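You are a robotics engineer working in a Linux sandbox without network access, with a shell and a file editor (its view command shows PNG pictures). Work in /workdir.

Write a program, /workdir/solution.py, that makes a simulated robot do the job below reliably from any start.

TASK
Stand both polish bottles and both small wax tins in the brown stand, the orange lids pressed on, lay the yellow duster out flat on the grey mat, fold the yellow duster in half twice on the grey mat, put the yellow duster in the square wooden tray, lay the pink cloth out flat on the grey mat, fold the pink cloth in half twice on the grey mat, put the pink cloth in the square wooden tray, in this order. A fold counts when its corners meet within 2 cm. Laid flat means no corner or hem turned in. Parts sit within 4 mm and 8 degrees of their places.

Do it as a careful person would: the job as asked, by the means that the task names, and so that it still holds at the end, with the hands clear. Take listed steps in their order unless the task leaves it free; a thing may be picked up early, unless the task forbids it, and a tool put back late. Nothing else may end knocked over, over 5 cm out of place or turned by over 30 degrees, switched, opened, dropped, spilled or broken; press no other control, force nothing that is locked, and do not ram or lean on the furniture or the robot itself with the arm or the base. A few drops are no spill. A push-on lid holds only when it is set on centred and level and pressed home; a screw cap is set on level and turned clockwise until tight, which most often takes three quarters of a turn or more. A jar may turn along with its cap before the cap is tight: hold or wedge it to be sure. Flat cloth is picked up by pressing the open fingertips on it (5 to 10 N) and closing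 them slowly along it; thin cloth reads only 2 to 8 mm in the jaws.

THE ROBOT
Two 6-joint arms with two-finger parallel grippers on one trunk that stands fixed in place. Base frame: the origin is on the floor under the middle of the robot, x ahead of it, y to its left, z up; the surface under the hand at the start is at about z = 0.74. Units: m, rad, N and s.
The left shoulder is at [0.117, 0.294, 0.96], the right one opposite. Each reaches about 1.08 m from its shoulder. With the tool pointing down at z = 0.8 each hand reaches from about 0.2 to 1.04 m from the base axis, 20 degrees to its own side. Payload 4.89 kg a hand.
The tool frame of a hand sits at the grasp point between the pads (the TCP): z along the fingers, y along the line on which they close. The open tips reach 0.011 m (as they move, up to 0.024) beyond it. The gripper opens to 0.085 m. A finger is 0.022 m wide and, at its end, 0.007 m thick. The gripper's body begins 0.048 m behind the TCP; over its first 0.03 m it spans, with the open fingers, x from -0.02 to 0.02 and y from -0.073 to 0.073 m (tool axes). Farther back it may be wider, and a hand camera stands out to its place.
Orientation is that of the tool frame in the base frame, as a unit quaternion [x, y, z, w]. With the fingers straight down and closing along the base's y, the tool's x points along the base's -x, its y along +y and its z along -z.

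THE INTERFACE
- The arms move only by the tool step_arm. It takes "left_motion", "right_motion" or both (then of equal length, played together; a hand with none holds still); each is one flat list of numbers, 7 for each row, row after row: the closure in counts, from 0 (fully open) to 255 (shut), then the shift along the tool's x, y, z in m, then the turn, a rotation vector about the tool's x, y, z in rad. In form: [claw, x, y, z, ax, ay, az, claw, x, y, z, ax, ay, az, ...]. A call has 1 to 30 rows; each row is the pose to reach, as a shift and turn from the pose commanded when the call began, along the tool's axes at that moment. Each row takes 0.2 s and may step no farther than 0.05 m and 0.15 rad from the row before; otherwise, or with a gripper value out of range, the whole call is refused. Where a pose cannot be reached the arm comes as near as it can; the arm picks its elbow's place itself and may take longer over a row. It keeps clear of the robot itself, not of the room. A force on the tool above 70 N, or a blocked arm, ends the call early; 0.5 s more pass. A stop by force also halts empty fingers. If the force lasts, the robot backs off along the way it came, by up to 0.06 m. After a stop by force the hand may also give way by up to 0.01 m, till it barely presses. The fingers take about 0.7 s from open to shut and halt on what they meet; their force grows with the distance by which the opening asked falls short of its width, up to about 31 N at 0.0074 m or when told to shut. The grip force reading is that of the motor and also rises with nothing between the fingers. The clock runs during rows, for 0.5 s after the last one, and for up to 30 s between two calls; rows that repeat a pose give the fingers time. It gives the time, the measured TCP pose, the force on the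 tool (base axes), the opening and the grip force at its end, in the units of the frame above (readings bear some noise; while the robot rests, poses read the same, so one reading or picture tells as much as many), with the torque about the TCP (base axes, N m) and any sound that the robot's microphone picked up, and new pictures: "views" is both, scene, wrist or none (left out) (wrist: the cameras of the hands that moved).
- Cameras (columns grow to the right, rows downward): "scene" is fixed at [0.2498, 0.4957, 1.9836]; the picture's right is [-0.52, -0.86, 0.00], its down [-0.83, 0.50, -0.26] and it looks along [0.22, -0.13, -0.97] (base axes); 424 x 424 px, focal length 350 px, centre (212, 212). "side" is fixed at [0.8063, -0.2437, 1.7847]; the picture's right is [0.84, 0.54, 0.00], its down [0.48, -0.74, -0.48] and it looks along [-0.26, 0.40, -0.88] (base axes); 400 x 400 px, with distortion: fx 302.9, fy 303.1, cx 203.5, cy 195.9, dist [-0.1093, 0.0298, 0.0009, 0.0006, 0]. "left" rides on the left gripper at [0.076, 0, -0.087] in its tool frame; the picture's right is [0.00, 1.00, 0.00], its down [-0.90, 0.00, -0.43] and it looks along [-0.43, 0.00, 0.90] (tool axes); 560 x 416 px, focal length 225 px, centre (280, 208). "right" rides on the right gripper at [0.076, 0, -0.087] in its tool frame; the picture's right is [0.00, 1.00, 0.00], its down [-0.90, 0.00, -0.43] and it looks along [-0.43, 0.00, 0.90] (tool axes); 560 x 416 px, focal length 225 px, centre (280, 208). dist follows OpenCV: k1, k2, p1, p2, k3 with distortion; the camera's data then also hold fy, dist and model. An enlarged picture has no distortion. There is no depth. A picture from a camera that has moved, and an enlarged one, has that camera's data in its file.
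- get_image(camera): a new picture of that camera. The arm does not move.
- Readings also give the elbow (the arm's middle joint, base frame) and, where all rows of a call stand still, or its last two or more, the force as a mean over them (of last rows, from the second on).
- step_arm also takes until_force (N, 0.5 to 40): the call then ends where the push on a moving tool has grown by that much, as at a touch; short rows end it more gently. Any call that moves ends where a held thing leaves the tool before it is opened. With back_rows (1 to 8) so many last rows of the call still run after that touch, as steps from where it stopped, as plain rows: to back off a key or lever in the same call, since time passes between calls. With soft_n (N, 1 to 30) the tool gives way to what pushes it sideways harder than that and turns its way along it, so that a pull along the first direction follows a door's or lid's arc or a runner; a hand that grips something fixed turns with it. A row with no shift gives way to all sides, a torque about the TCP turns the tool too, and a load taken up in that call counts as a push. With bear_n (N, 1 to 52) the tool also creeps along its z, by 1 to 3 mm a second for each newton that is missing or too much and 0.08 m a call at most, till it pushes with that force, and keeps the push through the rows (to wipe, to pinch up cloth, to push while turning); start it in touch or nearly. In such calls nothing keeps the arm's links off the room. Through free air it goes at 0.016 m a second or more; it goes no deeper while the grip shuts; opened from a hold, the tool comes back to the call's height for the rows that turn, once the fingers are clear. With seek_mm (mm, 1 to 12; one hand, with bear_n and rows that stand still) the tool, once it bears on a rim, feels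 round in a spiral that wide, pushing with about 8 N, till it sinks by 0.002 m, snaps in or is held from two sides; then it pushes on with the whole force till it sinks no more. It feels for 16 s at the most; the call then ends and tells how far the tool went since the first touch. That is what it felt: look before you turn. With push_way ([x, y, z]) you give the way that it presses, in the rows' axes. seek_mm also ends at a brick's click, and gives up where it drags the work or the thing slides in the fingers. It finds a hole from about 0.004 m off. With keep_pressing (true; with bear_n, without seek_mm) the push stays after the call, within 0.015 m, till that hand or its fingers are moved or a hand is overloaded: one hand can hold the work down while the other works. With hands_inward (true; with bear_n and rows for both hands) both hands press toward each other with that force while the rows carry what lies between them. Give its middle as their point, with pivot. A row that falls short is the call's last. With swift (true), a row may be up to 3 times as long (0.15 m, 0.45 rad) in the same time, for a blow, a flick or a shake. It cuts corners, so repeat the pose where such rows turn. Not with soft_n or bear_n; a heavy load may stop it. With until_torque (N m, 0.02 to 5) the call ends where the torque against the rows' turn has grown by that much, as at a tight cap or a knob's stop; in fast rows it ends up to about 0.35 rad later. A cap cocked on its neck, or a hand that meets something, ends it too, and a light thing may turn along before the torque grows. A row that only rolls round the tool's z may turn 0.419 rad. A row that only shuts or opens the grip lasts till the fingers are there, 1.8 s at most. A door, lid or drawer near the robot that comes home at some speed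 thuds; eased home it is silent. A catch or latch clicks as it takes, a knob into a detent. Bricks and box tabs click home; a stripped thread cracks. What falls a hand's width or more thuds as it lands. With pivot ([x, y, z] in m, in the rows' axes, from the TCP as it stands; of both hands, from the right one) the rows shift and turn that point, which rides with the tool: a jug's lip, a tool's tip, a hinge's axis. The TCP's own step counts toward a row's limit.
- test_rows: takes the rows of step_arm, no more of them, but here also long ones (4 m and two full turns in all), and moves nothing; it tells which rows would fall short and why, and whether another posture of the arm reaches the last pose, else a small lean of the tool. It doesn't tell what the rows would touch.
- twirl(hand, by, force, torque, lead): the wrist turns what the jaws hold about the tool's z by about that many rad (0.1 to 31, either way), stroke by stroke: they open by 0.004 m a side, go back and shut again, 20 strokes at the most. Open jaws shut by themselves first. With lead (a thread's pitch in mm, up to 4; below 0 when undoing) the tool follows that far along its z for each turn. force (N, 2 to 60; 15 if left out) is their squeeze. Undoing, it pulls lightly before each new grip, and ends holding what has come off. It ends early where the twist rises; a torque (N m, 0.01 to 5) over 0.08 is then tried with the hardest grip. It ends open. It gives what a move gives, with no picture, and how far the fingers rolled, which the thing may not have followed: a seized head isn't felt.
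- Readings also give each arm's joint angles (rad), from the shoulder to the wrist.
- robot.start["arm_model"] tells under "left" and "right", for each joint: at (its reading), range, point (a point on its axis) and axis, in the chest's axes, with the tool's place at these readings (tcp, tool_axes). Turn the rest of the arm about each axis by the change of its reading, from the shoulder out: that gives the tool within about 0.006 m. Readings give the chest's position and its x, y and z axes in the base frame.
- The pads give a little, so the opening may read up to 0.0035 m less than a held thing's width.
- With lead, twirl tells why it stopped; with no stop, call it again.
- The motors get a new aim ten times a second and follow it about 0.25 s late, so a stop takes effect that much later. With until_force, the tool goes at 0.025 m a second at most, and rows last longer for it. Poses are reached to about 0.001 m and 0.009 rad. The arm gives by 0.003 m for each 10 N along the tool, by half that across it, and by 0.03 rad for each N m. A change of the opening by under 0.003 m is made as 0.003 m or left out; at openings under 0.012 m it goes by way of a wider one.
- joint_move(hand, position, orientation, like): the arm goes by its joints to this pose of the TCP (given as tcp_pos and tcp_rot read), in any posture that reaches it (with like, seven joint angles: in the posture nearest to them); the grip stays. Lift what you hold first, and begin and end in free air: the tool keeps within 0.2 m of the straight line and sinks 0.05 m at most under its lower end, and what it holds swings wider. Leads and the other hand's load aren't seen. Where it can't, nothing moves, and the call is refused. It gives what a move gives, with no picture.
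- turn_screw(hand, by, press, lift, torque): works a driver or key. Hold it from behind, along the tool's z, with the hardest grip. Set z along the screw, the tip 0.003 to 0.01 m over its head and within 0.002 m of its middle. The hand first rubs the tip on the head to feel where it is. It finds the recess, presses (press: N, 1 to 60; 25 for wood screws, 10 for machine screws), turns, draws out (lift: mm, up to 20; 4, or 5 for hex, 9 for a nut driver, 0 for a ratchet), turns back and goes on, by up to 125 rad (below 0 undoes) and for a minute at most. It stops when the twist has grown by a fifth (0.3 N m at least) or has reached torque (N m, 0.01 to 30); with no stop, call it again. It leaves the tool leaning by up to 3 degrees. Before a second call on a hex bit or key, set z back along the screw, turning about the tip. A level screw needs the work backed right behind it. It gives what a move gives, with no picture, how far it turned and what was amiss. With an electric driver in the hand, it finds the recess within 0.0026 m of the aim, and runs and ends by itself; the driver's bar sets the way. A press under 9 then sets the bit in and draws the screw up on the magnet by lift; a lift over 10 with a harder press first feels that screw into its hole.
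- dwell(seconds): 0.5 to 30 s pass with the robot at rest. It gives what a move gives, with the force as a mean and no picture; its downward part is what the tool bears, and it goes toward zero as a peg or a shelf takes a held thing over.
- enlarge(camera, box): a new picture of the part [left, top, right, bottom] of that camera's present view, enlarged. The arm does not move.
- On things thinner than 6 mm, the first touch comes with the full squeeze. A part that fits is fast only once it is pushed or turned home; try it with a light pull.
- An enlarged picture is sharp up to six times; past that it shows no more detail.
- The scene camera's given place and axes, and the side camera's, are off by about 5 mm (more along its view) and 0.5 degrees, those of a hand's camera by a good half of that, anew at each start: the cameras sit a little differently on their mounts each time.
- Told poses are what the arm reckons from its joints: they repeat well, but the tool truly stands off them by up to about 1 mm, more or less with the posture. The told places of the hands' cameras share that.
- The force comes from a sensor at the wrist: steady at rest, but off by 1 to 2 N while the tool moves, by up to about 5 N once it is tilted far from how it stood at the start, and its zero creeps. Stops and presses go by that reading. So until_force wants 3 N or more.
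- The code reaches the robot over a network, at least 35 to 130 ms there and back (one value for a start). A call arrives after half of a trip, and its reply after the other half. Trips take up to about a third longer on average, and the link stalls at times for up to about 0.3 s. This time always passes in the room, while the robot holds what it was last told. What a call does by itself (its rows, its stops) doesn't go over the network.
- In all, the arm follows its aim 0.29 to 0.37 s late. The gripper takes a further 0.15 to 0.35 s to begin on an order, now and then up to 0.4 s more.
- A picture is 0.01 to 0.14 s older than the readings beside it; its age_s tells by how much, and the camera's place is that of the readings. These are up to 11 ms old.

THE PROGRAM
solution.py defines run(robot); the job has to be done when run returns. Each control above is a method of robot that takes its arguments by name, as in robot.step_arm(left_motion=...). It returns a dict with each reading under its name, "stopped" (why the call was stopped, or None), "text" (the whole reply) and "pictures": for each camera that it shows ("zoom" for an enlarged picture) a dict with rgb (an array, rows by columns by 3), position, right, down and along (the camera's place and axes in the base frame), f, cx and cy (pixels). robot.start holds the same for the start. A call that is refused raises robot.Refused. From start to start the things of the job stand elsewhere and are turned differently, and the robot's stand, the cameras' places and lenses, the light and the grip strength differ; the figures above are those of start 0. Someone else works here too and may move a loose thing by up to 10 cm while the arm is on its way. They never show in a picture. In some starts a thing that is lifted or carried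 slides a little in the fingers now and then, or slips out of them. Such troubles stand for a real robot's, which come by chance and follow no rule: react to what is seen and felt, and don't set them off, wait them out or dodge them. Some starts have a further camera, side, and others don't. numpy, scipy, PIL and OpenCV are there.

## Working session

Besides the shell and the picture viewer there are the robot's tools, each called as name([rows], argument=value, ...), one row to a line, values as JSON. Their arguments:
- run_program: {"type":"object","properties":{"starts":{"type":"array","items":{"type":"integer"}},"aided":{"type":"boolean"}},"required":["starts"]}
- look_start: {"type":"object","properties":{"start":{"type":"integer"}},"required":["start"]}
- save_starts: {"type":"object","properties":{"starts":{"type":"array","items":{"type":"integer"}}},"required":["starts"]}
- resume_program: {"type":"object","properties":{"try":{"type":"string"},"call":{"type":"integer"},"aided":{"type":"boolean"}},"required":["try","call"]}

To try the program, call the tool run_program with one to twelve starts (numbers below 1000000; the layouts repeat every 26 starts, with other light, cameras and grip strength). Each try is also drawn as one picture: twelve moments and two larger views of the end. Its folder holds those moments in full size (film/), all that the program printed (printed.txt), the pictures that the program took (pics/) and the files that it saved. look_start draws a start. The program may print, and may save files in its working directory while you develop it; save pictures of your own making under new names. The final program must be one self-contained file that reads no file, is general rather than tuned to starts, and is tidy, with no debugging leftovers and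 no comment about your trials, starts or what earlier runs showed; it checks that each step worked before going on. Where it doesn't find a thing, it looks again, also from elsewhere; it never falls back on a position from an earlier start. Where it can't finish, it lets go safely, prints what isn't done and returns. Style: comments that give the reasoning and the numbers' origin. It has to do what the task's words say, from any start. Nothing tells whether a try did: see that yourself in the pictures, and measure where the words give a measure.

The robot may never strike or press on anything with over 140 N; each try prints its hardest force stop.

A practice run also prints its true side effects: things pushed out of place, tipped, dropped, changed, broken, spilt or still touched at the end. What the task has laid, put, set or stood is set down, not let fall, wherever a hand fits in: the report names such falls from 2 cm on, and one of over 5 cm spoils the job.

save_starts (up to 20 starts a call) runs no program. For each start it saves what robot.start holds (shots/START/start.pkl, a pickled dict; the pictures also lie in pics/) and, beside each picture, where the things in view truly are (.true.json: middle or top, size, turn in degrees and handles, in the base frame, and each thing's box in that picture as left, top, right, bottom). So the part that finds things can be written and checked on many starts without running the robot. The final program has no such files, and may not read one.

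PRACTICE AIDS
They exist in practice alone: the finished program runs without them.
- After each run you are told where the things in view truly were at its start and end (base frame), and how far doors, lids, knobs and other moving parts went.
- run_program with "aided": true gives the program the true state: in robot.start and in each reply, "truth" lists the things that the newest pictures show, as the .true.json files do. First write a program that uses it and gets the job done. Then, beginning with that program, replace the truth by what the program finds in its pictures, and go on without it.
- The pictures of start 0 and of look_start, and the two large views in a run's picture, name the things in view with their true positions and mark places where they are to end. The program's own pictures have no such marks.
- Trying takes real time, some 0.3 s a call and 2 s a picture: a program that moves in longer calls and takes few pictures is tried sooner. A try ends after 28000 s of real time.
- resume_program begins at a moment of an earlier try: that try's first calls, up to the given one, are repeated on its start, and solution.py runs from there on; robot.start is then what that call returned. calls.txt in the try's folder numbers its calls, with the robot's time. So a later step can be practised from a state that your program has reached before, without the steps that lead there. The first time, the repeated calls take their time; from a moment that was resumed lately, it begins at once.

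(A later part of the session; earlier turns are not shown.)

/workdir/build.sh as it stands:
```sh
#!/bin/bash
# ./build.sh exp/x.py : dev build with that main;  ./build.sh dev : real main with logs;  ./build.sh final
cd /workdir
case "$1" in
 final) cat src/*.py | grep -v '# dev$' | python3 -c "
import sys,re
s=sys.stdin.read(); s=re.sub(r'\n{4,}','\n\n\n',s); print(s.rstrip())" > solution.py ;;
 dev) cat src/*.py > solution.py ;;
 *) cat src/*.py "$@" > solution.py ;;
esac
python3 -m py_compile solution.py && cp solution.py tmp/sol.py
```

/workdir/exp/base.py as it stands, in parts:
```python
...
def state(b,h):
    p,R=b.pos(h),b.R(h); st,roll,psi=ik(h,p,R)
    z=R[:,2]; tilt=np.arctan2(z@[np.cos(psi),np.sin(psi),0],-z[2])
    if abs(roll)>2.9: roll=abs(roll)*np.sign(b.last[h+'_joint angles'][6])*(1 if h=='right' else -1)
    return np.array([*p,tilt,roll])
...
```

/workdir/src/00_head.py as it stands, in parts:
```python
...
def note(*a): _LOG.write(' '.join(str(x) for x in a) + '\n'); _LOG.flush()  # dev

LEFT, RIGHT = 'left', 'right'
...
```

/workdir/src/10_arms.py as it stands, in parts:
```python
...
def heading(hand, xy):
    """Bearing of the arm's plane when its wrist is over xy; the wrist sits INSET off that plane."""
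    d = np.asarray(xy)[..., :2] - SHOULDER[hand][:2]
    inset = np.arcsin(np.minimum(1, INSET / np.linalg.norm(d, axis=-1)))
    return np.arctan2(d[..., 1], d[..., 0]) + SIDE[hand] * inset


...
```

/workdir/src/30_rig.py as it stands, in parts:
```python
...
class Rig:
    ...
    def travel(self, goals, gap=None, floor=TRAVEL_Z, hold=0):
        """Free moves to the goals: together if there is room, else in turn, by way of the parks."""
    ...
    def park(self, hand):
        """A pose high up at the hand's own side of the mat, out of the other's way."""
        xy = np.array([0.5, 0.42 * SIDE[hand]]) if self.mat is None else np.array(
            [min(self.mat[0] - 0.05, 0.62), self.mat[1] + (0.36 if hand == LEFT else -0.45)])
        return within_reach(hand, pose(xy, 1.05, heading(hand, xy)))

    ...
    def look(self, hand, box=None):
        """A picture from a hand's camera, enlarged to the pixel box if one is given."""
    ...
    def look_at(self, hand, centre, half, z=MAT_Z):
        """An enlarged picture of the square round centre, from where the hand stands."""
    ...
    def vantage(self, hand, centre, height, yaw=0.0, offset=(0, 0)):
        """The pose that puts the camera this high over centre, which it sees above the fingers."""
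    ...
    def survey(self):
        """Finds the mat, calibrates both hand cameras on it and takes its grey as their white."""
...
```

```bash
cd /workdir && cat src/00_head.py src/10_arms.py
```

```text
"""Polish stand and cloth folding for a two-armed robot.

The job: stand two bottles and two tins in the stand and press the lids on; then, for each of two
cloths, lay it flat on the mat, fold it twice and put it in the tray.

Everything is measured with the hand cameras, which are first calibrated on the mat's grain. Each
step is a loop of look, act and look again, so a slip or a moved thing only costs another round.
Lengths are in m, angles in rad, forces in N, all in the base frame unless said otherwise.
"""
import itertools
import pickle  # dev
import time  # dev
from dataclasses import dataclass

import cv2
import numpy as np
from scipy.optimize import least_squares
from scipy.spatial.transform import Rotation

np.set_printoptions(precision=4, suppress=True, linewidth=200)  # dev
_LOG = open('log.txt', 'w')  # dev
_T0 = time.time()  # dev
def note(*a): _LOG.write(' '.join(str(x) for x in a) + '\n'); _LOG.flush()  # dev

LEFT, RIGHT = 'left', 'right'
HANDS = (LEFT, RIGHT)
SIDE = {LEFT: 1, RIGHT: -1}

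# The bench, which stands square to the robot. Its place is found anew at each start.
TABLE_Z = 0.740
MAT_Z = TABLE_Z + 0.002
MAT_HALF = np.array([0.275, 0.25])
WALLS = np.array([0.335, 0.595])    # back and left wall, from the middle of the mat

JAW = 0.085                         # full opening


class Trouble(Exception):
    """A move or a step did not go as planned; the caller looks again and decides."""


def unit(v):
    return np.asarray(v, float) / (np.linalg.norm(v) + 1e-12)


def way(angle):
    """The level unit vector at this angle from the x axis."""
    return np.array([np.cos(angle), np.sin(angle)])


def bearing(v):
    return np.arctan2(v[1], v[0])


def across(v):
    """v turned a quarter turn to the left."""
    return np.array([-v[1], v[0]])


def wrap(angle, period=2 * np.pi):
    return (angle + period / 2) % period - period / 2


def dist(a, b):
    return float(np.linalg.norm(np.asarray(a) - np.asarray(b)))


# ---------------------------------------------------------------------------------------------
# Arm geometry
#
# A pose is six numbers: x, y, z, yaw, lean_x, lean_y. The tool points down, is turned by yaw and
# then leaned so that the fingers point along the lean vector by its length in rad. At yaw 0 the
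# jaws close along y and the camera is on the robot's side. Straight blends of such poses never
# wind the wrist past its stop, as blends of quaternions might.
# ---------------------------------------------------------------------------------------------
DOWN = np.diag([-1.0, 1.0, -1.0])
# Link lengths, read off robot.start["arm_model"].
SHOULDER = {hand: np.array([0.06, 0.42 * SIDE[hand], 0.96]) for hand in HANDS}
UPPER_ARM, FOREARM, INSET, WRIST, TOOL = 0.425, 0.392, 0.134, 0.0997, 0.2422
SPAN = (0.23, 0.803)    # shoulder to wrist: clear of the shoulder, and 2 % short of a straight arm
ROLL_LIMIT = 2.95       # the last joint stops at 3.05
# Balls (x, y, z, radius; tool axes) that cover fingers, knuckles, body, camera, cable box, wrist.
TOOL_BALLS = np.array([[0, 0, -0.01, 0.022], [0, 0.025, -0.055, 0.03], [0, -0.025, -0.055, 0.03],
                       [0, 0, -0.10, 0.043], [0.085, 0, -0.11, 0.035], [-0.05, 0, -0.11, 0.033],
                       [0, 0, -0.15, 0.045], [0, 0, -0.20, 0.045], [0, 0, -0.242, 0.05],
                       [0, 0, -0.275, 0.045]])


def pose(xy, z, yaw=0.0, lean=(0.0, 0.0)):
    return np.array([xy[0], xy[1], z, yaw, lean[0], lean[1]], float)


def raised(q, by):
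    return q + np.array([0, 0, by, 0, 0, 0])


def at_height(q, z):
    return raised(q, z - q[2])


def frames(poses):
    """The tool's axes (as columns) for each pose."""
    q = np.atleast_2d(poses)
    zero = np.zeros(len(q))
    lean = Rotation.from_rotvec(np.column_stack([q[:, 5], -q[:, 4], zero]))
    return (lean * Rotation.from_rotvec(np.column_stack([zero, zero, q[:, 3]]))).as_matrix() @ DOWN


def heading(hand, xy):
    """Bearing of the arm's plane when its wrist is over xy; the wrist sits INSET off that plane."""
    d = np.asarray(xy)[..., :2] - SHOULDER[hand][:2]
    inset = np.arcsin(np.minimum(1, INSET / np.linalg.norm(d, axis=-1)))
    return np.arctan2(d[..., 1], d[..., 0]) + SIDE[hand] * inset


class Posture:
    """Elbow-up inverse kinematics for a list of poses, with the arm as a chain of balls."""

    def __init__(self, hand, poses):
        q = np.atleast_2d(poses)
        axes = frames(q)
        wrist = q[:, :3] - TOOL * axes[:, :, 2]
        psi = heading(hand, wrist)
        ahead = np.column_stack([np.cos(psi), np.sin(psi), 0 * psi])
        normal = np.column_stack([-np.sin(psi), np.cos(psi), 0 * psi])
        outward = SIDE[hand] * normal
        link = np.cross(axes[:, :, 2], normal)
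        link /= np.linalg.norm(link, axis=1, keepdims=True)
        knuckle = wrist - WRIST * link
        reach = knuckle + INSET * outward - SHOULDER[hand]
        self.span = np.linalg.norm(reach, axis=1)
        roll = np.arctan2(np.sum(np.cross(axes[:, :, 0], link) * axes[:, :, 2], axis=1),
                          -np.sum(link * axes[:, :, 0], axis=1))
        rough = psi - q[:, 3]
        self.roll = rough + wrap(roll - rough)

        bend = (UPPER_ARM ** 2 + self.span ** 2 - FOREARM ** 2) / (2 * UPPER_ARM * self.span)
        rise = np.arctan2(reach[:, 2], np.sum(reach * ahead, axis=1)) + np.arccos(np.clip(bend, -1, 1))
        upper = UPPER_ARM * (np.cos(rise)[:, None] * ahead + np.sin(rise)[:, None] * [0, 0, 1])
        elbow = SHOULDER[hand] + upper
        balls = [(q[:, :3] + axes @ b[:3], b[3]) for b in TOOL_BALLS]
        balls += [(wrist - t * link, 0.047) for t in (0.05, 0.1, 0.125)]
        balls += [(knuckle + t * outward, 0.047) for t in (0.06, 0.12, 0.16)]
        balls += [(elbow + t * (reach - upper), 0.047) for t in (0.17, 0.33, 0.5, 0.67, 0.83)]
        balls += [(elbow - t * outward, 0.068) for t in (0.0, 0.08, 0.15)]
        balls += [(elbow - INSET * outward - t * upper, 0.062) for t in (0.2, 0.4, 0.6, 0.8, 1.0)]
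        self.centres = np.stack([b[0] for b in balls], axis=1)
        self.radii = np.array([b[1] for b in balls])

    def in_reach(self):
        return (self.span > SPAN[0]) & (self.span < SPAN[1]) & (np.abs(self.roll) < ROLL_LIMIT)

    def room(self, corner):
        """Clearance to the two walls that meet at corner and, fingers aside, to the bench."""
        walls = corner - self.centres[:, :, :2] - self.radii[:, None]
        bench = self.centres[:, 3:, 2] - self.radii[3:] - TABLE_Z
        return np.minimum(walls.min(axis=(1, 2)), bench.min(axis=1))

    def gap_to(self, other):
        """Clearance to the other arm, pose by pose (either may hold a single pose)."""
        d = np.linalg.norm(self.centres[:, :, None] - other.centres[:, None], axis=-1)
        return (d - self.radii[:, None] - other.radii).min(axis=(1, 2))


def within_reach(hand, poses):
    """The poses, each leaned along the arm by the least angle that brings it into reach."""
    q = np.array(np.atleast_2d(poses), float)
    psi = heading(hand, q)
    ahead = np.column_stack([np.cos(psi), np.sin(psi)])
    for _ in range(45):
        span = Posture(hand, q).span
        step = 0.02 * ((span > SPAN[1] - 0.003).astype(float) - (span < SPAN[0] + 0.003))
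        if not step.any():
            break
        q[:, 4:6] += step[:, None] * ahead
    return q if np.ndim(poses) == 2 else q[0]


def blend(paths, step=0.045):
    """Fills in waypoints, for all hands alike, till each step is short enough for one row."""
    paths = {hand: np.array(path, float) for hand, path in paths.items()}
    dense = {hand: [] for hand in paths}
    for i in range(1, len(next(iter(paths.values())))):
        count = 1
        for path in paths.values():
            d = path[i] - path[i - 1]
            turn = abs(d[3]) + np.hypot(d[4], d[5])
            count = max(count, int(np.ceil(max(np.linalg.norm(d[:3]) / step, turn / 0.14))))
        for hand, path in paths.items():
            dense[hand] += list(np.linspace(path[i - 1], path[i], count + 1)[1:])
    return {hand: np.array(rows) for hand, rows in dense.items()}
```

```bash
cd /workdir && cat src/20_camera.py src/30_rig.py
```

```text
# ---------------------------------------------------------------------------------------------
# Pictures
# ---------------------------------------------------------------------------------------------
CAMERA_AT = np.array([0.076, 0, -0.087])                                # in the tool's axes
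CAMERA_AXES = np.array([[0, 1, 0], [-0.903, 0, -0.43], [-0.43, 0, 0.903]])  # right, down, along
CLEAR_SIGHT = np.array([-0.14, 0, 0.99])    # meets the bench midway in the view above the fingers


class View:
    """A picture with its camera. mount corrects a hand camera: turn and shift in its own axes."""

    def __init__(self, picture, mount=None):
        self.picture = picture
        self.rgb = picture['rgb']
        self.on_hand = mount is not None
        self.axes = np.array([picture['right'], picture['down'], picture['along']], float)
        self.place = np.array(picture['position'], float)
        if self.on_hand:
            self.place = self.place + mount[3:] @ self.axes
            self.axes = Rotation.from_rotvec(mount[:3]).as_matrix() @ self.axes
        # The told centre counts from the picture's edge, array indices from a pixel's middle.
        self.lens = np.array([[picture['f'], 0, picture['cx'] - 0.5],
                              [0, picture.get('fy', picture['f']), picture['cy'] - 0.5], [0, 0, 1]])

    def pixel(self, points):
        h = (np.asarray(points) - self.place) @ (self.lens @ self.axes).T
        return h[..., :2] / h[..., 2:]

    def ray(self, pixels):
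        pixels = np.asarray(pixels, float)
        h = np.concatenate([pixels, np.ones(pixels.shape[:-1] + (1,))], axis=-1)
        return h @ np.linalg.inv(self.lens @ self.axes).T

    def ground(self, pixels, z):
        """Where the pixels' rays meet the level z (x and y only)."""
        d = self.ray(pixels)
        return self.place[:2] + d[..., :2] * (z - self.place[2]) / d[..., 2:]

    def free(self):
        """1 where the hand's own open fingers cannot be in the picture."""
        v, u = np.indices(self.rgb.shape[:2])
        x = np.abs(u - self.lens[0, 2]) / self.lens[0, 0]
        y = (v - self.lens[1, 2]) / self.lens[1, 1]
        free = (y < 0.13) | ((x < 0.26) & (y < 0.62)) | ((x > 0.64) & (y < 0.40))
        return (free | (not self.on_hand)).astype(np.float32)

    def chroma(self, grey=(100, 100, 100)):
        """log(R/G), log(B/G) and log(G), each against the given grey: free of cast and exposure."""
        log = np.log((cv2.GaussianBlur(self.rgb.astype(np.float32), (0, 0), 0.7) + 2)
                     / (np.asarray(grey, np.float32) + 2))
        return log[..., 0] - log[..., 1], log[..., 2] - log[..., 1], log[..., 1]

    def grain(self, coarse=3.0):
        """Fine texture at even contrast, with shadows and shading taken out."""
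        g = cv2.GaussianBlur(np.log(self.rgb.astype(np.float32).sum(axis=2) + 10), (0, 0), 0.7)
        g -= cv2.GaussianBlur(g, (0, 0), coarse)
        return g / np.sqrt(cv2.GaussianBlur(g * g, (0, 0), coarse) + 1e-5)


class Grid:
    """A map of part of the bench: columns run along x, rows along y."""

    def __init__(self, centre, half, cell):
        self.cell = cell
        self.origin = np.asarray(centre)[:2] - half
        self.size = tuple(int(n) for n in np.ceil(2 * np.broadcast_to(half, 2) / cell))

    def xy(self, cells):
        return self.origin + self.cell * np.asarray(cells, float)

    def cells(self, xy):
        return (np.asarray(xy) - self.origin) / self.cell

    def points(self):
        return self.xy(np.dstack(np.meshgrid(np.arange(self.size[0]), np.arange(self.size[1]))))

    def draw(self, view, image, z):
        """The view's image as it would lie on the level z, or on a map of heights."""
        if np.ndim(z):
            pixels = view.pixel(np.dstack([self.points(), z])).astype(np.float32)
            return cv2.remap(image, pixels, None, cv2.INTER_LINEAR)
        plane = np.column_stack([[self.cell, 0, 0], [0, self.cell, 0], [*self.origin, z] - view.place])
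        return cv2.warpPerspective(image, view.lens @ view.axes @ plane, self.size,
                                   flags=cv2.INTER_LINEAR | cv2.WARP_INVERSE_MAP)

    def read(self, image, xy):
        cells = np.clip(np.round(self.cells(xy)).astype(int), 0, np.array(self.size) - 1)
        return image[cells[..., 1], cells[..., 0]]


def peak_shift(before, top, after):
    """Where a parabola through three samples peaks, in steps from the middle one."""
    return np.clip(0.5 * (before - after) / np.minimum(before - 2 * top + after, -1e-9), -1, 1)


def find_mat(views):
    """The mat's middle: where a band inside its rim is grey and a band outside is bench green."""
    grid = Grid((0.7, 0.15), np.array([0.7, 0.9]), 0.004)
    inner, band = np.round(MAT_HALF / grid.cell).astype(int), 6
    weight, green = 0, 0
    for view in views:
        red, blue, _ = view.chroma()
        index = np.where(np.abs(red - blue) < 0.3, -(red + blue) / 2, 0)
        seen = grid.draw(view, view.free(), MAT_Z)
        green += seen * grid.draw(view, np.clip(index, 0, 0.15).astype(np.float32), MAT_Z)
        weight += seen
    green = green / np.maximum(weight, 1)

    def box(grow):
        return cv2.boxFilter(green, -1, tuple(int(n) for n in 2 * (inner + grow) + 1), normalize=False,
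                             borderType=cv2.BORDER_CONSTANT)

    score = (box(band) - 2 * box(0) + box(-band)) / (4 * band * inner.sum())
    _, best, _, cell = cv2.minMaxLoc(score)
    note('mat', grid.xy(cell), best)  # dev
    # A clean rim scores 0.12; a single green edge elsewhere scores a quarter of that.
    return grid.xy(cell) if best > 0.045 else None


def fit_mount(pictures, mat):
    """The camera's true seat on the hand, from patches of the mat's grain seen in several views.

    Returns the mount and what is left of the mismatch, or None if too few patches were matched.
    """
    grid = Grid(mat, MAT_HALF - 0.012, 0.0012)
    views = [View(p, np.zeros(6)) for p in pictures]
    maps = [grid.draw(v, v.grain(6.0), MAT_Z) for v in views]
    half, search = 18, 14
    kernel = np.ones((2 * (half + search) + 1,) * 2, np.uint8)
    seen = []
    for view in views:
        red, blue, _ = view.chroma(np.median(grid.draw(view, view.rgb, MAT_Z)[
            grid.draw(view, view.free(), MAT_Z) > 0.5], axis=0))
        bare = view.free() * (np.hypot(red, blue) < 0.15)
        seen.append(cv2.erode(grid.draw(view, bare, MAT_Z), kernel, borderValue=0) > 0.3)
    matches = []
    for a, b in itertools.combinations(range(len(views)), 2):
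        here, there = [], []
        for row, col in np.argwhere((seen[a] & seen[b])[::24, ::24]) * 24:
            far = half + search
            fit = cv2.matchTemplate(maps[b][row - far:row + far + 1, col - far:col + far + 1],
                                    maps[a][row - half:row + half + 1, col - half:col + half + 1],
                                    cv2.TM_CCOEFF_NORMED)
            _, best, _, (u, v) = cv2.minMaxLoc(fit)
            if best > 0.35 and 0 < u < 2 * search and 0 < v < 2 * search:
                here.append((col, row, 0))
                there.append((col + u - search + peak_shift(*fit[v, u - 1:u + 2]),
                              row + v - search + peak_shift(*fit[v - 1:v + 2, u]), 0))
        if here:
            ends = [np.array(cells) * grid.cell + [*grid.origin, MAT_Z] for cells in (here, there)]
            matches.append((a, views[a].pixel(ends[0]), b, views[b].pixel(ends[1])))
    if sum(len(m[1]) for m in matches) < 60:
        return None
    spread = np.array([0.005] * 3 + [0.003, 0.003, 0.005])    # the told doubt in the mount

    def mismatch(x):
        seats = [View(p, x * spread) for p in pictures]
        return np.concatenate([(seats[a].ground(here, MAT_Z) - seats[b].ground(there, MAT_Z)).ravel()
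                               for a, here, b, there in matches])

    x = least_squares(lambda x: np.r_[mismatch(x) / 0.0005, x], np.zeros(6), loss='soft_l1').x
    note('mount', x * spread * 1000, sum(len(m[1]) for m in matches), np.median(np.abs(mismatch(0 * x))), np.median(np.abs(mismatch(x))))  # dev
    return x * spread, float(np.median(np.abs(mismatch(x))))


# ---------------------------------------------------------------------------------------------
# The robot: moves, looks and what it has learnt about its cameras and the bench
# ---------------------------------------------------------------------------------------------
TRAVEL_Z = 0.93     # the fingertips clear the bottles in the stand (0.84) by 6 cm


class Rig:
    def __init__(self, robot):
        self.robot = robot
        self.state = robot.start
        self.opening = {hand: JAW for hand in HANDS}
        self.mount = {hand: np.zeros(6) for hand in HANDS}
        self.grey = {}      # the mat's colour as each hand's camera sees it
        self.mat = None
        self.corner = np.array([np.inf, np.inf])    # where the two walls meet

    # ----- readings

    def axes(self, hand):
        return Rotation.from_quat(self.state[hand + '_tcp_rot']).as_matrix()

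    def pose(self, hand):
        axes, place = self.axes(hand), np.array(self.state[hand + '_tcp_pos'])
        lean = unit(axes[:2, 2]) * np.arccos(np.clip(-axes[2, 2], -1, 1))
        level = Rotation.from_rotvec([-lean[1], lean[0], 0]).apply(axes[:, 0])
        # The last joint's reading settles which whole turn the yaw is in.
        rough = heading(hand, place) + SIDE[hand] * self.state[hand + '_joint angles'][6]
        return pose(place, place[2], rough + wrap(bearing(-level) - rough), lean)

    def gap(self, hand):
        return self.state[hand + '_finger_gap']

    def force(self, hand):
        return np.array(self.state.get(hand + '_mean force', self.state[hand + '_wrist_force']))

    # ----- moving

    def clearance(self, paths):
        """The least room to walls, bench and other arm along dense paths; below 0 if out of reach."""
        arms = {hand: Posture(hand, paths.get(hand, self.pose(hand))) for hand in HANDS}
        if not all(arms[hand].in_reach().all() for hand in paths):
            return -1.0
        return min([arms[LEFT].gap_to(arms[RIGHT]).min()]
                   + [arms[hand].room(self.corner).min() for hand in paths])

    def move(self, paths, gap=None, step=0.045, hold=0, **options):
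        """Takes each hand through its waypoints and returns why it stopped, if asked to stop.

        A waypoint is a pose, or a pose with the opening as a seventh number. gap is an opening to
        go to on the way to the first waypoint, hold a number of rows to stand still at the end.
        """
        full = {}
        for hand, path in paths.items():
            full[hand] = [np.r_[self.pose(hand), self.opening[hand]]]
            for q in np.atleast_2d(path) if np.ndim(path[0]) == 0 else path:
                opening = q[6] if len(q) > 6 else full[hand][-1][6] if gap is None else gap
                full[hand].append(np.r_[q[:6], opening])
            full[hand] += full[hand][-1:] * hold
        rows = blend(full, step)
        while len(next(iter(rows.values()))):
            ends = {hand: rows[hand][:30][-1] for hand in rows}
            motions = {hand + '_motion': self._rows(hand, rows[hand][:30]) for hand in rows}
            try:
                self.state = self.robot.step_arm(**motions, **options)
            except self.robot.Refused as refusal:
                raise Trouble(str(refusal)) from refusal
            ex = [l for l in self.state['text'].split('\n') if not l.startswith(('time', 'left_', 'right_', 'chest', 'left joints', 'right joints', 'pictures')) and 'changed by as much' not in l]  # dev
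            if ex: note('  !!', self.state['time'], ex)  # dev
            self.opening.update({hand: ends[hand][6] for hand in rows})
            stopped = self.state['stopped']
            if stopped and 'as much as was asked' in stopped:
                return stopped
            if stopped:
                raise Trouble(stopped)
            free = not {'bear_n', 'soft_n'} & set(options)
            if free and any(dist(self.pose(hand)[:3], ends[hand][:3]) > 0.012 for hand in rows):
                raise Trouble('a hand fell short of its pose')
            rest = {hand: [np.r_[self.pose(hand), self.opening[hand]], *rows[hand][30:]] for hand in rows}
            rows = blend(rest, 0.049)
        return None

    def _rows(self, hand, poses):
        """Poses as step_arm rows: shifts and turns from the present pose, in the tool's axes."""
        axes = self.axes(hand)
        shift = (poses[:, :3] - self.state[hand + '_tcp_pos']) @ axes
        turn = Rotation.from_matrix(axes.T @ frames(poses)).as_rotvec()
        closure = np.clip(255 * (1 - poses[:, 6] / JAW), 0, 255)
        return np.column_stack([closure, shift, turn]).ravel().tolist()

    def set_gap(self, hands, gap, **options):
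        return self.move({hand: self.pose(hand) for hand in hands}, gap, **options)

    def route(self, goals, floor=TRAVEL_Z):
        """Dense paths to the goals that rise to floor first and come down from it last."""
        paths = {}
        for hand, goal in goals.items():
            here = self.pose(hand)
            far = dist(here[:2], goal[:2]) > 0.02 or abs(here[3] - goal[3]) > 0.2
            low = floor if far else 0
            paths[hand] = [here, at_height(here, max(here[2], low)), at_height(goal, max(goal[2], low)), goal]
        dense = blend(paths)
        moving = np.any([np.abs(np.diff(np.vstack([paths[hand][0], dense[hand]]), axis=0)).max(axis=1) > 1e-6
                         for hand in goals], axis=0)
        moving[-1] = True
        return {hand: within_reach(hand, dense[hand][moving]) for hand in goals}

    def travel(self, goals, gap=None, floor=TRAVEL_Z, hold=0):
        """Free moves to the goals: together if there is room, else in turn, by way of the parks."""
        paths = self.route(goals, floor)
        if self.clearance(paths) < 0.005:
            for hand in (RIGHT, LEFT):
                away = self.route({hand: self.park(hand)})
                if self.clearance(away) > -0.02:
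                    self.move(away, step=0.049)
                paths = self.route(goals, floor)
                if self.clearance(paths) >= 0.005:
                    break
            else:
                for hand in goals:
                    paths = self.route({hand: goals[hand]}, floor)
                    if self.clearance(paths) < 0:
                        raise Trouble('no clear way for the %s hand' % hand)
                    self.move(paths, gap, 0.049, hold)
                return
        self.move(paths, gap, 0.049, hold)

    def park(self, hand):
        """A pose high up at the hand's own side of the mat, out of the other's way."""
        xy = np.array([0.5, 0.42 * SIDE[hand]]) if self.mat is None else np.array(
            [min(self.mat[0] - 0.05, 0.62), self.mat[1] + (0.36 if hand == LEFT else -0.45)])
        return within_reach(hand, pose(xy, 1.05, heading(hand, xy)))

    # ----- looking

    def look(self, hand, box=None):
        """A picture from a hand's camera, enlarged to the pixel box if one is given."""
        if box is None:
            reply = self.robot.get_image(camera=hand)
        else:
            reply = self.robot.enlarge(camera=hand, box=[int(round(n)) for n in box])
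        self.truth = reply.get('truth')  # dev
        return View(reply['pictures'][hand if box is None else 'zoom'], self.mount[hand])

    def look_at(self, hand, centre, half, z=MAT_Z):
        """An enlarged picture of the square round centre, from where the hand stands."""
        axes = self.axes(hand)
        camera = axes @ CAMERA_AXES.T
        local = np.array([[centre[0] + dx, centre[1] + dy, z] for dx in (-half, half) for dy in (-half, half)])
        local = (local - self.state[hand + '_tcp_pos'] - axes @ CAMERA_AT) @ camera
        told = self.robot.start['pictures'][hand] if 'pictures' in self.robot.start else self.look(hand).picture
        pixels = told['f'] * local[:, :2] / np.maximum(local[:, 2:], 0.02) + [told['cx'], told['cy']]
        size = np.array(told['rgb'].shape[1::-1])
        low = np.clip(pixels.min(axis=0), 0, size - 60)
        return self.look(hand, [*low, *np.clip(pixels.max(axis=0), low + 60, size)])

    def vantage(self, hand, centre, height, yaw=0.0, offset=(0, 0)):
        """The pose that puts the camera this high over centre, which it sees above the fingers."""
        q = pose(centre, MAT_Z + height - 0.087, yaw)
        for _ in range(4):
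            axes = frames(q)[0]
            sight = axes @ CLEAR_SIGHT
            camera = np.r_[centre + np.asarray(offset), MAT_Z] + sight * height / sight[2]
            goal = np.r_[camera - axes @ CAMERA_AT, q[3:]]
            reached = within_reach(hand, goal)
            q = np.r_[goal[:4], (goal[4:] + reached[4:]) / 2]
        return reached

    # ----- getting to know the place

    def survey(self):
        """Finds the mat, calibrates both hand cameras on it and takes its grey as their white."""
        start = self.robot.start['pictures']
        views = [View(start[name], self.mount.get(name)) for name in ('scene', *HANDS) if name in start]
        self.mat = find_mat(views)
        for hand in HANDS:
            if self.mat is None:
                self.travel({hand: raised(self.pose(hand), 0.12)}, JAW, hold=1)
                views.append(self.look(hand))
                self.mat = find_mat(views)
        if self.mat is None:
            raise Trouble('the mat was not found')
        self.corner = self.mat + WALLS
        for hand in HANDS:
            self.travel({h: self.park(h) for h in HANDS if h != hand})
            views = self.calibrate(hand)
            if hand == LEFT:
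                self.travel({LEFT: self.vantage(LEFT, self.mat - [0.05, 0], 0.5)}, hold=1)
                closer = find_mat([self.look(LEFT)] + views)
                if closer is not None and dist(closer, self.mat) < 0.04:
                    self.mat, self.corner = closer, closer + WALLS

    def calibrate(self, hand):
        # The part of the mat nearest to the arm, but not so near that the arm is cramped.
        spot = np.clip(SHOULDER[hand][:2] + [0.5, 0], self.mat - MAT_HALF + 0.13, self.mat + MAT_HALF - 0.13)
        psi = heading(hand, spot)
        # Turns reveal the camera's offset, shifts its roll and height, two heights its tilt.
        stations = [(0.30, -1.2, (0, 0)), (0.20, -0.5, (0, 0.03)), (0.20, 0.5, (0, -0.03)),
                    (0.30, 1.2, (0, 0)), (0.32, 0, (-0.05, 0.07)), (0.32, 0, (-0.05, -0.07))]
        pictures = []
        for _ in range(2):
            for height, turn, offset in stations:
                goal = self.vantage(hand, spot, height, psi + turn, offset)
                if self.clearance({hand: goal}) > 0.01:
                    self.travel({hand: goal}, JAW, floor=0.85, hold=2)
                    pictures.append(self.look(hand).picture)
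            fit = fit_mount(pictures, self.mat)
            if fit is not None and fit[1] < 0.0006:
                self.mount[hand] = fit[0]
                break
            spot = spot + 0.05 * unit(self.mat - spot)
        pickle.dump((pictures, self.mat), open('cal_%s.pkl' % hand, 'wb'))  # dev
        views = [View(p, self.mount[hand]) for p in pictures]
        patch = Grid(spot, 0.06, 0.004)
        self.grey[hand] = np.median([patch.draw(v, v.rgb, MAT_Z) for v in views], axis=(0, 1, 2))
        return views
```

```bash
cd /workdir && cat exp/base.py exp/e4.py tmp/st.py tmp/mv.py tmp/summ.py; cat shots/0/pics/000_scene.true.json | head -120
```

```text
import time, pickle
import numpy as np, cv2
from scipy.spatial.transform import Rotation as Rot
np.set_printoptions(precision=4, suppress=True, linewidth=150)
DOWN = np.array([[-1.,0,0],[0,1,0],[0,0,-1]])
def rz(a): return Rot.from_rotvec([0,0,a]).as_matrix()
def pose_R(yaw=0., tilt=0., toward=0.):
    """fingers down, turned by yaw, then leaned so that they point toward azimuth"""
    ax=np.array([np.sin(toward),-np.cos(toward),0])
    return Rot.from_rotvec(ax*tilt).as_matrix()@rz(yaw)@DOWN
def claw_of(gap): return float(np.clip(255*(1-gap/0.085),0,255))
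class B:
    def __init__(s, robot):
        s.r=robot; s.last=robot.start; s.claw={'left':0.,'right':0.}; s.n=0
        for h in s.claw:
            if robot.start[h+'_finger_gap']<0.012: s.claw[h]=255.
            else: s.claw[h]=claw_of(robot.start[h+'_finger_gap'])
    def pos(s,h): return np.array(s.last[h+'_tcp_pos'])
    def R(s,h): return Rot.from_quat(s.last[h+'_tcp_rot']).as_matrix()
    def F(s,h): return np.array(s.last[h+'_wrist_force'])
    def gap(s,h): return s.last[h+'_finger_gap']
    def call(s,**k):
        t=time.time()
        s.last=s.r.step_arm(**k)
        if s.last['stopped']: print('  stopped:',s.last['stopped'])
        return s.last
    def rows(s,h,poses):
        p0,R0=s.pos(h),s.R(h); out=[]
        for p,R,c in poses:
            out+= [float(c)]+list(R0.T@(p-p0))+list(Rot.from_matrix(R0.T@R).as_rotvec())
        return [float(x) for x in out]
    def path(s,step=0.04,rstep=0.13,n=None,**hands):
        """hands: h=[(p,R,claw)...] same count"""
        kw={k:hands.pop(k) for k in list(hands) if k not in('left','right')}
        cur={h:(s.pos(h),s.R(h),s.claw[h]) for h in hands}
        seq={h:[] for h in hands}
        for i in range(len(next(iter(hands.values())))):
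            tg={}
            m=n or 1
            for h in hands:
                w=list(hands[h][i])+[None]*3
                tg[h]=tuple(cur[h][j] if w[j] is None else (np.array(w[j],float) if j<2 else w[j]) for j in range(3))
                m=max(m,int(np.ceil(np.linalg.norm(tg[h][0]-cur[h][0])/step)),int(np.ceil(Rot.from_matrix(cur[h][1].T@tg[h][1]).magnitude()/rstep)))
            for h in hands:
                rv=Rot.from_matrix(cur[h][1].T@tg[h][1]).as_rotvec()
                for k in range(1,m+1):
                    f=k/m
                    seq[h].append((cur[h][0]+f*(tg[h][0]-cur[h][0]),cur[h][1]@Rot.from_rotvec(rv*f).as_matrix(),cur[h][2]+f*(tg[h][2]-cur[h][2])))
                cur[h]=tg[h]
        N=len(next(iter(seq.values())))
        for a in range(0,N,30):
            s.call(**{h+'_motion':s.rows(h,seq[h][a:a+30]) for h in hands},**kw)
            for h in hands: s.claw[h]=seq[h][a:a+30][-1][2]
            if s.last['stopped']: break
        return s.last
    def go(s,h,p=None,R=None,c=None,**k): return s.path(**{h:[(p,R,c)]},**k)
    def show(s,h,tag=''):
        print(tag,h,'t',s.last['time'],'p',s.pos(h),'F',s.F(h),'gap',s.gap(h),'gf',s.last[h+'_grip_force'])
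    def pic(s,cam):
        r=s.r.get_image(camera=cam); s.lastpic=r
        return r['pictures'][cam]
    def truth(s,name,r=None):
        r=r or s.lastpic
        t=r['truth']; t=t['things'] if isinstance(t,dict) else t
        return [x for x in t if x['name']==name]
SG={'left':1,'right':-1}
def unit(v): v=np.array(v,float); return v/np.linalg.norm(v)
def ik(h,p,R):
    s=SG[h]; w=np.array(p)-0.2422*R[:,2]-np.array([0.06,0.42*s,0.96])
    d=np.hypot(w[0],w[1]); psi=np.arctan2(w[1],w[0])+s*np.arcsin(min(1,0.134/d))
    n=np.array([-np.sin(psi),np.cos(psi),0]); a=unit(np.cross(R[:,2],n))
    w5=w-0.0997*a+s*0.134*n
    roll=np.arctan2(np.cross(-a,R[:,0])@R[:,2],-a@R[:,0])
    return np.linalg.norm(w5)/0.817, roll, psi
def azim(h,p): return np.arctan2(p[1]-0.42*SG[h],p[0]-0.06)
def wrap(a): return (a+np.pi)%(2*np.pi)-np.pi
def yaw_for(h,p,close_dir):
    """tool yaw whose closing line is along close_dir, nearest neutral"""
    y=np.arctan2(close_dir[1],close_dir[0])-np.pi/2; az=azim(h,p)
    return az+(y-az+np.pi/2)%np.pi-np.pi/2
def look_R(cam_dir, up=(0,0,1)):
    """tool orientation so the camera looks along cam_dir, camera on top"""
    a=unit(cam_dir); x=unit(np.array(up)-a*(a@up)); 
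    zt=0.9031*a+0.4294*x; xt=0.9031*x-0.4294*a
    return np.column_stack([xt,np.cross(zt,xt),zt])
def pinch(b,h,p,close_dir,gap=0.05,force=6,ztab=0.742,R=None):
    R=pose_R(yaw_for(h,p,close_dir)) if R is None else R
    c=claw_of(gap)
    b.path(**{h:[([p[0],p[1],0.84],R,c),([p[0],p[1],ztab+0.033],)]})
    b.go(h,[p[0],p[1],ztab],until_force=4); b.show(h,'touch')
    b.go(h,c=255,n=6,bear_n=force); b.show(h,'pinch')
_LOG=open('log.txt','w')
def print(*a):
    _LOG.write(' '.join(str(x) for x in a)+'\n'); _LOG.flush()
def proj(c,P):
    d=np.asarray(P)-c['position']; z=d@c['along']
    return c['cx']+c['f']*(d@c['right'])/z-0.5, c['cy']+c['f']*(d@c['down'])/z-0.5
def unproj(c,u,v,z):
    u=np.asarray(u,float); v=np.asarray(v,float)
    d=c['along']+((u+0.5-c['cx'])/c['f'])[...,None]*c['right']+((v+0.5-c['cy'])/c['f'])[...,None]*c['down']
    return c['position']+d*((z-c['position'][2])/d[...,2])[...,None]
def chroma(rgb,ref):
    l=np.log(cv2.GaussianBlur(rgb.astype('f4'),(0,0),0.7)+2)-np.log(np.array(ref)+2)
    return l[...,0]-l[...,1],l[...,2]-l[...,1],l[...,1]
def cloth_mask(c,ref,name):
    r,b,v=chroma(c['rgb'],ref)
    m=((b<-0.45)&(r>0.05)&(r<0.4)) if name[0]=='y' else ((r>0.3)&(b>0.0))
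    m=m.astype('u1')
    if name[0]=='p': m=cv2.morphologyEx(m,cv2.MORPH_CLOSE,np.ones((9,9)))
    return m
def outline(c,ref,name,near,z=0.745):
    m=cloth_mask(c,ref,name)
    cs,_=cv2.findContours(m,cv2.RETR_EXTERNAL,cv2.CHAIN_APPROX_NONE)
    cs=[k[:,0] for k in cs if cv2.contourArea(k)>800]
    P=[unproj(c,k[:,0],k[:,1],z)[:,:2] for k in cs]
    return min(P,key=lambda p:np.linalg.norm(p.mean(0)-near[:2]))
STD=('time','left_','right_','chest','left joints','right joints','pictures')
def _call(s,**k):
    s.last=s.r.step_arm(**k)
    ex=[l for l in s.last['text'].split('\n') if not l.startswith(STD) and 'changed by as much' not in l]
    if ex: print('  !!',s.last['time'],ex)
    return s.last
B.call=_call
def psi_of(h,p):
    d=np.hypot(p[0]-0.06,p[1]-0.42*SG[h]); return azim(h,p)+SG[h]*np.arcsin(min(1,0.134/d))
def plane_R(h,p,tilt,roll):
    """tool in the arm's plane, leaning outward by tilt, wrist rolled by roll"""
    return rz(psi_of(h,p))@Rot.from_rotvec([0,-tilt,0]).as_matrix()@DOWN@rz(roll)
def state(b,h):
    p,R=b.pos(h),b.R(h); st,roll,psi=ik(h,p,R)
    z=R[:,2]; tilt=np.arctan2(z@[np.cos(psi),np.sin(psi),0],-z[2])
    if abs(roll)>2.9: roll=abs(roll)*np.sign(b.last[h+'_joint angles'][6])*(1 if h=='right' else -1)
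    return np.array([*p,tilt,roll])
def glide(b,step=0.045,**hands):
    """waypoints (x,y,z,tilt,roll[,claw])"""
    kw={k:hands.pop(k) for k in list(hands) if k not in('left','right')}
    cur={h:np.array([*state(b,h),b.claw[h]]) for h in hands}; out={h:[] for h in hands}
    for i in range(len(next(iter(hands.values())))):
        tg={h:np.array([cur[h][j] if j>=len(hands[h][i]) or hands[h][i][j] is None else hands[h][i][j] for j in range(6)],float) for h in hands}
        n=1
        while True:
            seq={h:[cur[h]+(tg[h]-cur[h])*k/n for k in range(n+1)] for h in hands}
            Rs={h:[plane_R(h,q[:3],q[3],q[4]) for q in seq[h]] for h in hands}
            w=max(max(np.linalg.norm(seq[h][k+1][:3]-seq[h][k][:3])/step,Rot.from_matrix(Rs[h][k].T@Rs[h][k+1]).magnitude()/0.135) for h in hands for k in range(n))
            if w<=1: break
            n=max(n+1,int(n*min(w,8)))
        for h in hands:
            out[h]+=[(q[:3],R,q[5]) for q,R in zip(seq[h][1:],Rs[h][1:])]; cur[h]=tg[h]
    for h in hands:
        w=max(ik(h,p,R)[0] for p,R,c in out[h])
        if w>0.99: print('  reach',h,w)
    b.path(step=0.049,rstep=0.145,**out,**kw)
    for h in hands:
        if np.linalg.norm(b.pos(h)-cur[h][:3])>0.01: print('  SHORT',h,b.pos(h),cur[h])
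def other(h): return 'left' if h=='right' else 'right'
def pinch2(b,h,p,R,gap=0.04,force=6,n=3,z=0.742):
    c=claw_of(gap)
    b.path(**{h:[([p[0],p[1],0.83],R,c),([p[0],p[1],z+0.035],)]})
    b.go(h,[p[0],p[1],z],until_force=4); b.show(h,'touch')
    b.go(h,c=255,n=n,bear_n=force); b.show(h,'pinch')
    b.go(h,b.pos(h)+[0,0,0.02]); b.show(h,'lifted')
def run(robot):
    b=B(robot); T=time.time()
    name='yellow duster' if int(round(robot.start['pictures']['scene']['position'][0]*1e4))%2 else 'pink cloth'
    y=b.truth(name,robot.start)[0]; m=np.array(b.truth('grey mat',robot.start)[0]['top'])
    print(name, state(b,'left'),state(b,'right'))
    c=np.array(y['centre']); p=c[:2]+[-0.01,-0.04]
    pinch2(b,'left',p,pose_R(yaw_for('left',p,[1,0])),z=0.745,force=4)
    W=np.array([min(max(m[0]+0.05,0.62),0.72),max(m[1]-0.15,0)])
    rad={h:np.array([np.cos(psi_of(h,W)),np.sin(psi_of(h,W))]) for h in SG}
    t=unit(np.array([[0,-1],[1,0]])@(rad['left']+rad['right']))
    TI=1.15; TOP=1.36
    def viewpose(h): return [*(W-0.2*rad[h]),1.05,TI-0.3,2.9*SG[h],0]
    glide(b,left=[(*b.pos('left')[:2],1.0),(*W,TOP,0.8,0)],right=[(None,None,1.1),viewpose('right')])
    h='left'
    for it in range(3):
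        o=other(h)
        robot.dwell(seconds=1)
        b.pic(o); tr=b.truth(name)[0]; oc=np.array(tr['own_corners']); print('hang',it,b.pos(h),oc-b.pos(h))
        k=np.argmin(oc[:,2]); tip=oc[k]; g=tip+[0,0,0.025]
        glide(b,**{o:[(*(g[:2]-0.08*rad[o]),g[2]+0.02,TI,None,0),(*g,TI),(None,None,None,None,None,255),(None,),(None,)]})
        b.show(o,'grab'); b.pic(o)
        L=np.linalg.norm(tip-b.pos(h))-0.03
        d=0.5*(L if it==2 else L-0.08)
        glide(b,**{h:[(*(W+SG[h]*d*t*0.8),1.25,0.8),(*(W+SG[h]*d*t),1.15,0.8)],o:[(*(W+SG[o]*d*t*0.8),1.1,1.0,2.0*SG[o]),(*(W+SG[o]*d*t),1.15,0.8,0)]})
        b.show(h,'level'); b.show(o,'level')
        b.pic('side'); print(b.truth(name))
        if it==2: break
        glide(b,**{h:[(None,None,None,None,None,0),(None,),(*(W-0.2*rad[h]),1.2),viewpose(h)],o:[(None,),(None,),(None,None,1.25),(*W,TOP,1.1,0)]})
        h=o
    # triangle
    n=np.array([t[1],-t[0]]); C=m[:2]+[-0.1,-0.02]
    glide(b,**{h:[(*(C+0.08*n+SG[h]*d*t),0.97,0.6),(*(C-0.1*n+SG[h]*d*t),0.83,0.5),(*(C-0.14*n+SG[h]*d*t),0.785,0.5),(None,None,None,None,None,100),(None,None,0.9),(*(C+0.02*SG[h]*t+(h=='right')*-0.35*t),1.1,0,0,0)] for h in SG})
    b.pic('left'); tr=b.truth(name)[0]; print(tr)
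    oc=np.array(tr['own_corners']); ap=oc[np.argsort(oc[:,:2]@n)[-2:]].mean(0)[:2]; p=ap-0.05*n
    pinch2(b,'left',p,pose_R(yaw_for('left',p,t)),gap=0.03,force=4)
    b.go('left',b.pos('left')+[0,0,0.08]); b.pic('side'); print(b.truth(name)); 
    b.path(left=[([*(p-0.15*n),0.93],),([*(p-0.3*n),0.85],),([*(p-0.34*n),0.78],),(None,None,100),([*(p-0.34*n),0.9],),([*(C-0.1*n),1.15],pose_R(),0)])
    b.pic('left'); print(b.truth(name))
    print(time.time()-T, b.last['time'])
import sys,time; sys.path.insert(0,'tmp')
from walls import *
from mont import mont
def Hmat(c,x0,y0,z,res):
    K=np.array([[c['f'],0,c['cx']-.5],[0,c['f'],c['cy']-.5],[0,0,1]]); Rm=np.array([c['right'],c['down'],c['along']])
    return K@Rm@np.column_stack([[0,res,0],[res,0,0],np.array([x0,y0,z])-c['position']])
def sweep(views,x0,y0,n,res=0.001,zs=np.arange(0.734,0.785,0.001),win=2.5):
    hp=[]
    for c in views:
        g=np.log(c['rgb'].astype('f4').sum(2)+10)
        g=cv2.GaussianBlur(g,(0,0),0.7); g=g-cv2.GaussianBlur(g,(0,0),3)
        g=g/np.sqrt(cv2.GaussianBlur(g*g,(0,0),3)+1e-5); hp.append(g)
    vol=[]
    for z in zs:
        W=[cv2.warpPerspective(g,Hmat(c,x0,y0,z,res),n,flags=cv2.INTER_LINEAR|cv2.WARP_INVERSE_MAP) for g,c in zip(hp,views)]
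        s=sum(W); q=sum(w*w for w in W)
        vol.append((cv2.GaussianBlur(s*s,(0,0),win)/(cv2.GaussianBlur(q,(0,0),win)+1e-6)-1)/(len(W)-1))
    vol=np.array(vol); k=np.clip(vol.argmax(0),1,len(zs)-2)
    a,b,c=[np.take_along_axis(vol,(k+j)[None],0)[0] for j in(-1,0,1)]
    return zs[k]+(zs[1]-zs[0])*np.clip(0.5*(a-c)/(a-2*b+c-1e-9),-1,1), b
if __name__=='__main__':
    out=[[],[]]
    for s,tag in [(0,'kite2'),(7,'kite2'),(18,'kite2'),(12,'kite1')]:
        d=pickle.load(open(f'runs/006_start{s}/{tag}.pkl','rb')); t=d['truth']; m=t['centre']
        T=time.time(); h,q=sweep(d['views'],m[0]-.2,m[1]-.22,(440,400)); print(time.time()-T,np.median(q),np.median(h))
        h0=np.median(h)
        out[0].append(rect(d['views'][-1],m[0]-.2,m[0]+.2,m[1]-.22,m[1]+.22,0.745,0.001)[:400,:440,::-1])
        out[1].append(cv2.applyColorMap(np.clip((h-h0+0.003)/0.03*255,0,255).astype('u1'),cv2.COLORMAP_TURBO))
    cv2.imwrite('tmp/m.png',mont(out[0]+out[1],4))
#!/usr/bin/env python3
"""montage: mv.py ncols scale files..."""
import sys, cv2, numpy as np, os
sys.path.insert(0,os.path.dirname(__file__))
from mont import mont
nc=int(sys.argv[1]); sc=float(sys.argv[2]); ims=[]
for f in sys.argv[3:]:
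    im=cv2.imread(f)
    im=cv2.resize(im,None,fx=sc,fy=sc,interpolation=cv2.INTER_AREA if sc<1 else cv2.INTER_CUBIC)
    cv2.putText(im,os.path.basename(f)[:-4],(3,12),0,0.42,(255,255,255),1)
    ims.append(im)
cv2.imwrite('/workdir/tmp/m.png',mont(ims,nc))
import pickle, json, glob, numpy as np
def things(s):
    th={}
    for f in sorted(glob.glob(f'shots/{s}/pics/*.true.json')):
        for t in json.load(open(f))['things']:
            k=(t['name'],tuple(t.get('centre',t.get('top'))))
            th[k]=t
    return th
if __name__=='__main__':
  for s in range(26):
    d=pickle.load(open(f'shots/{s}/start.pkl','rb'))
    th=things(s)
    g=lambda n:[k[1] for k in th if k[0]==n]
    m=np.array(g('grey mat')[0])
    r=lambda n:[tuple(np.round(np.array(p)-m,3)[:2].tolist()) for p in g(n)]
    print(s,'side' in d['pictures'],'mat',m,'st',r('brown polish stand'),[t['yaw'] for k,t in th.items() if k[0]=='brown polish stand'],'tray',r('cloth tray'),'Y',r('yellow duster'),'P',r('pink cloth'), set(k[0] for k in th)-{'grey mat','brown polish stand','cloth tray','yellow duster','pink cloth','small wax tin','polish bottle','orange tin lid','square wooden tray'}, d['pictures']['left']['f'], d['pictures']['scene']['f'])
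{"time_s": 0.0, "things": [{"name": "small wax tin", "centre": [0.389, 0.098, 0.758], "size": [0.047, 0.047, 0.036], "yaw": -119.0, "tilt": 0, "foot_top_z": [0.74, 0.776], "box": [278, 200, 293, 215]}, {"name": "polish bottle", "centre": [0.403, 0.02, 0.783], "size": [0.034, 0.034, 0.087], "yaw": -70.0, "tilt": 0, "foot_top_z": [0.74, 0.827], "box": [295, 185, 309, 200]}, {"name": "small wax tin", "centre": [0.46, -0.109, 0.758], "size": [0.047, 0.047, 0.036], "yaw": 14.0, "tilt": 0, "foot_top_z": [0.74, 0.776], "box": [313, 157, 328, 166]}, {"name": "polish bottle", "centre": [0.405, -0.044, 0.783], "size": [0.034, 0.034, 0.087], "yaw": 100.0, "tilt": 0, "foot_top_z": [0.74, 0.827], "box": [309, 176, 323, 191]}, {"name": "orange tin lid", "centre": [0.504, -0.019, 0.747], "size": [0.052, 0.052, 0.014], "yaw": 24.0, "tilt": 0, "foot_top_z": [0.74, 0.753], "box": [286, 161, 300, 175]}, {"name": "orange tin lid", "centre": [0.488, 0.121, 0.747], "size": [0.052, 0.052, 0.014], "yaw": 47.0, "tilt": 0, "foot_top_z": [0.74, 0.753], "box": [258, 183, 272, 197]}, {"name": "yellow duster", "centre": [0.484, 0.774, 0.757], "corners": [[0.452, 0.685, 0.741], [0.518, 0.657, 0.745], [0.524, 0.866, 0.754], [0.417, 0.857, 0.769]], "top_z": 0.798, "own_corners": [[0.518, 0.657, 0.745], [0.52, 0.746, 0.741], [0.417, 0.857, 0.769], [0.557, 0.741, 0.741]], "lies_open": 0.23, "box": [76, 258, 136, 314]}, {"name": "grey mat", "top": [0.605, 0.405, 0.742], "size": [0.5, 0.55], "yaw": -90.0}, {"name": "cloth tray", "top": [0.791, -0.004, 0.747], "size": [0.236, 0.231], "yaw": -91.0}, {"name": "pink cloth", "centre": [0.738, 0.828, 0.761], "corners": [[0.64, 0.748, 0.754], [0.736, 0.739, 0.753], [0.809, 0.874, 0.768], [0.774, 0.934, 0.741]], "top_z": 0.803, "own_corners": [[0.747, 0.925, 0.741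], [0.729, 0.854, 0.741], [0.682, 0.793, 0.783], [0.725, 0.887, 0.741]], "lies_open": 0.23, "box": [30, 218, 94, 252]}, {"name": "brown polish stand", "centre": [0.59, -0.006, 0.755], "size": [0.252, 0.066, 0.03], "yaw": -90.0, "tilt": 0, "foot_top_z": [0.74, 0.77], "box": [245, 135, 289, 175]}, {"name": "square wooden tray", "centre": [0.791, -0.004, 0.757], "size": [0.25, 0.245, 0.035], "yaw": -91.0, "tilt": 0, "foot_top_z": [0.74, 0.775], "box": [206, 70, 293, 151]}]}
```

View /workdir/start0/pics/000_scene.png

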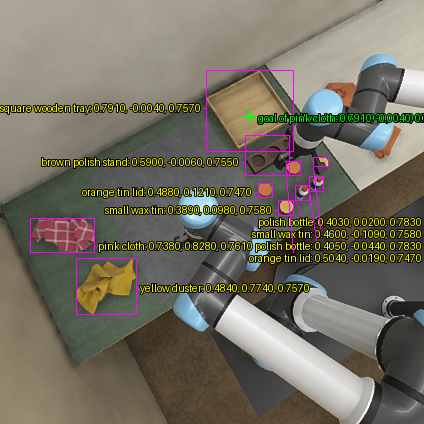

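```bash
cd /workdir && cat > exp/s1.py <<'EOF'


def run(robot):
    rig = Rig(robot)
    truth = {}
    for t in robot.start['truth']:
        truth.setdefault(t['name'], []).append(t)
    rig.survey()
    note('surveyed', rig.state['time'], time.time() - _T0, rig.mat, truth['grey mat'], rig.grey)
    note(rig.state['text'])
    rig.travel({LEFT: rig.park(LEFT)})
    out = []
    for c, h in (((-0.16, -0.40), 0.40), ((-0.015, -0.411), 0.35), ((0.18, -0.415), 0.40)):
        c = rig.mat + c
        for off in ((0, 0.06), (0, -0.06)):
            try:
                rig.travel({RIGHT: rig.vantage(RIGHT, c, h, heading(RIGHT, c), off)}, hold=2)
            except Trouble as e:
                note('trouble', e); continue
            v = rig.look(RIGHT); tr = rig.truth
            z = rig.look_at(RIGHT, c, 0.17)
            note('enlarge truth', rig.truth is not None)
            out.append((v.picture, z.picture, tr))
    pickle.dump(dict(out=out, mount=rig.mount, grey=rig.grey, mat=rig.mat, truth=robot.start['truth']), open('rigid.pkl', 'wb'))
    note('end', rig.state['time'], time.time() - _T0)
EOF
./build.sh exp/s1.py
```

```text
(no output)
```

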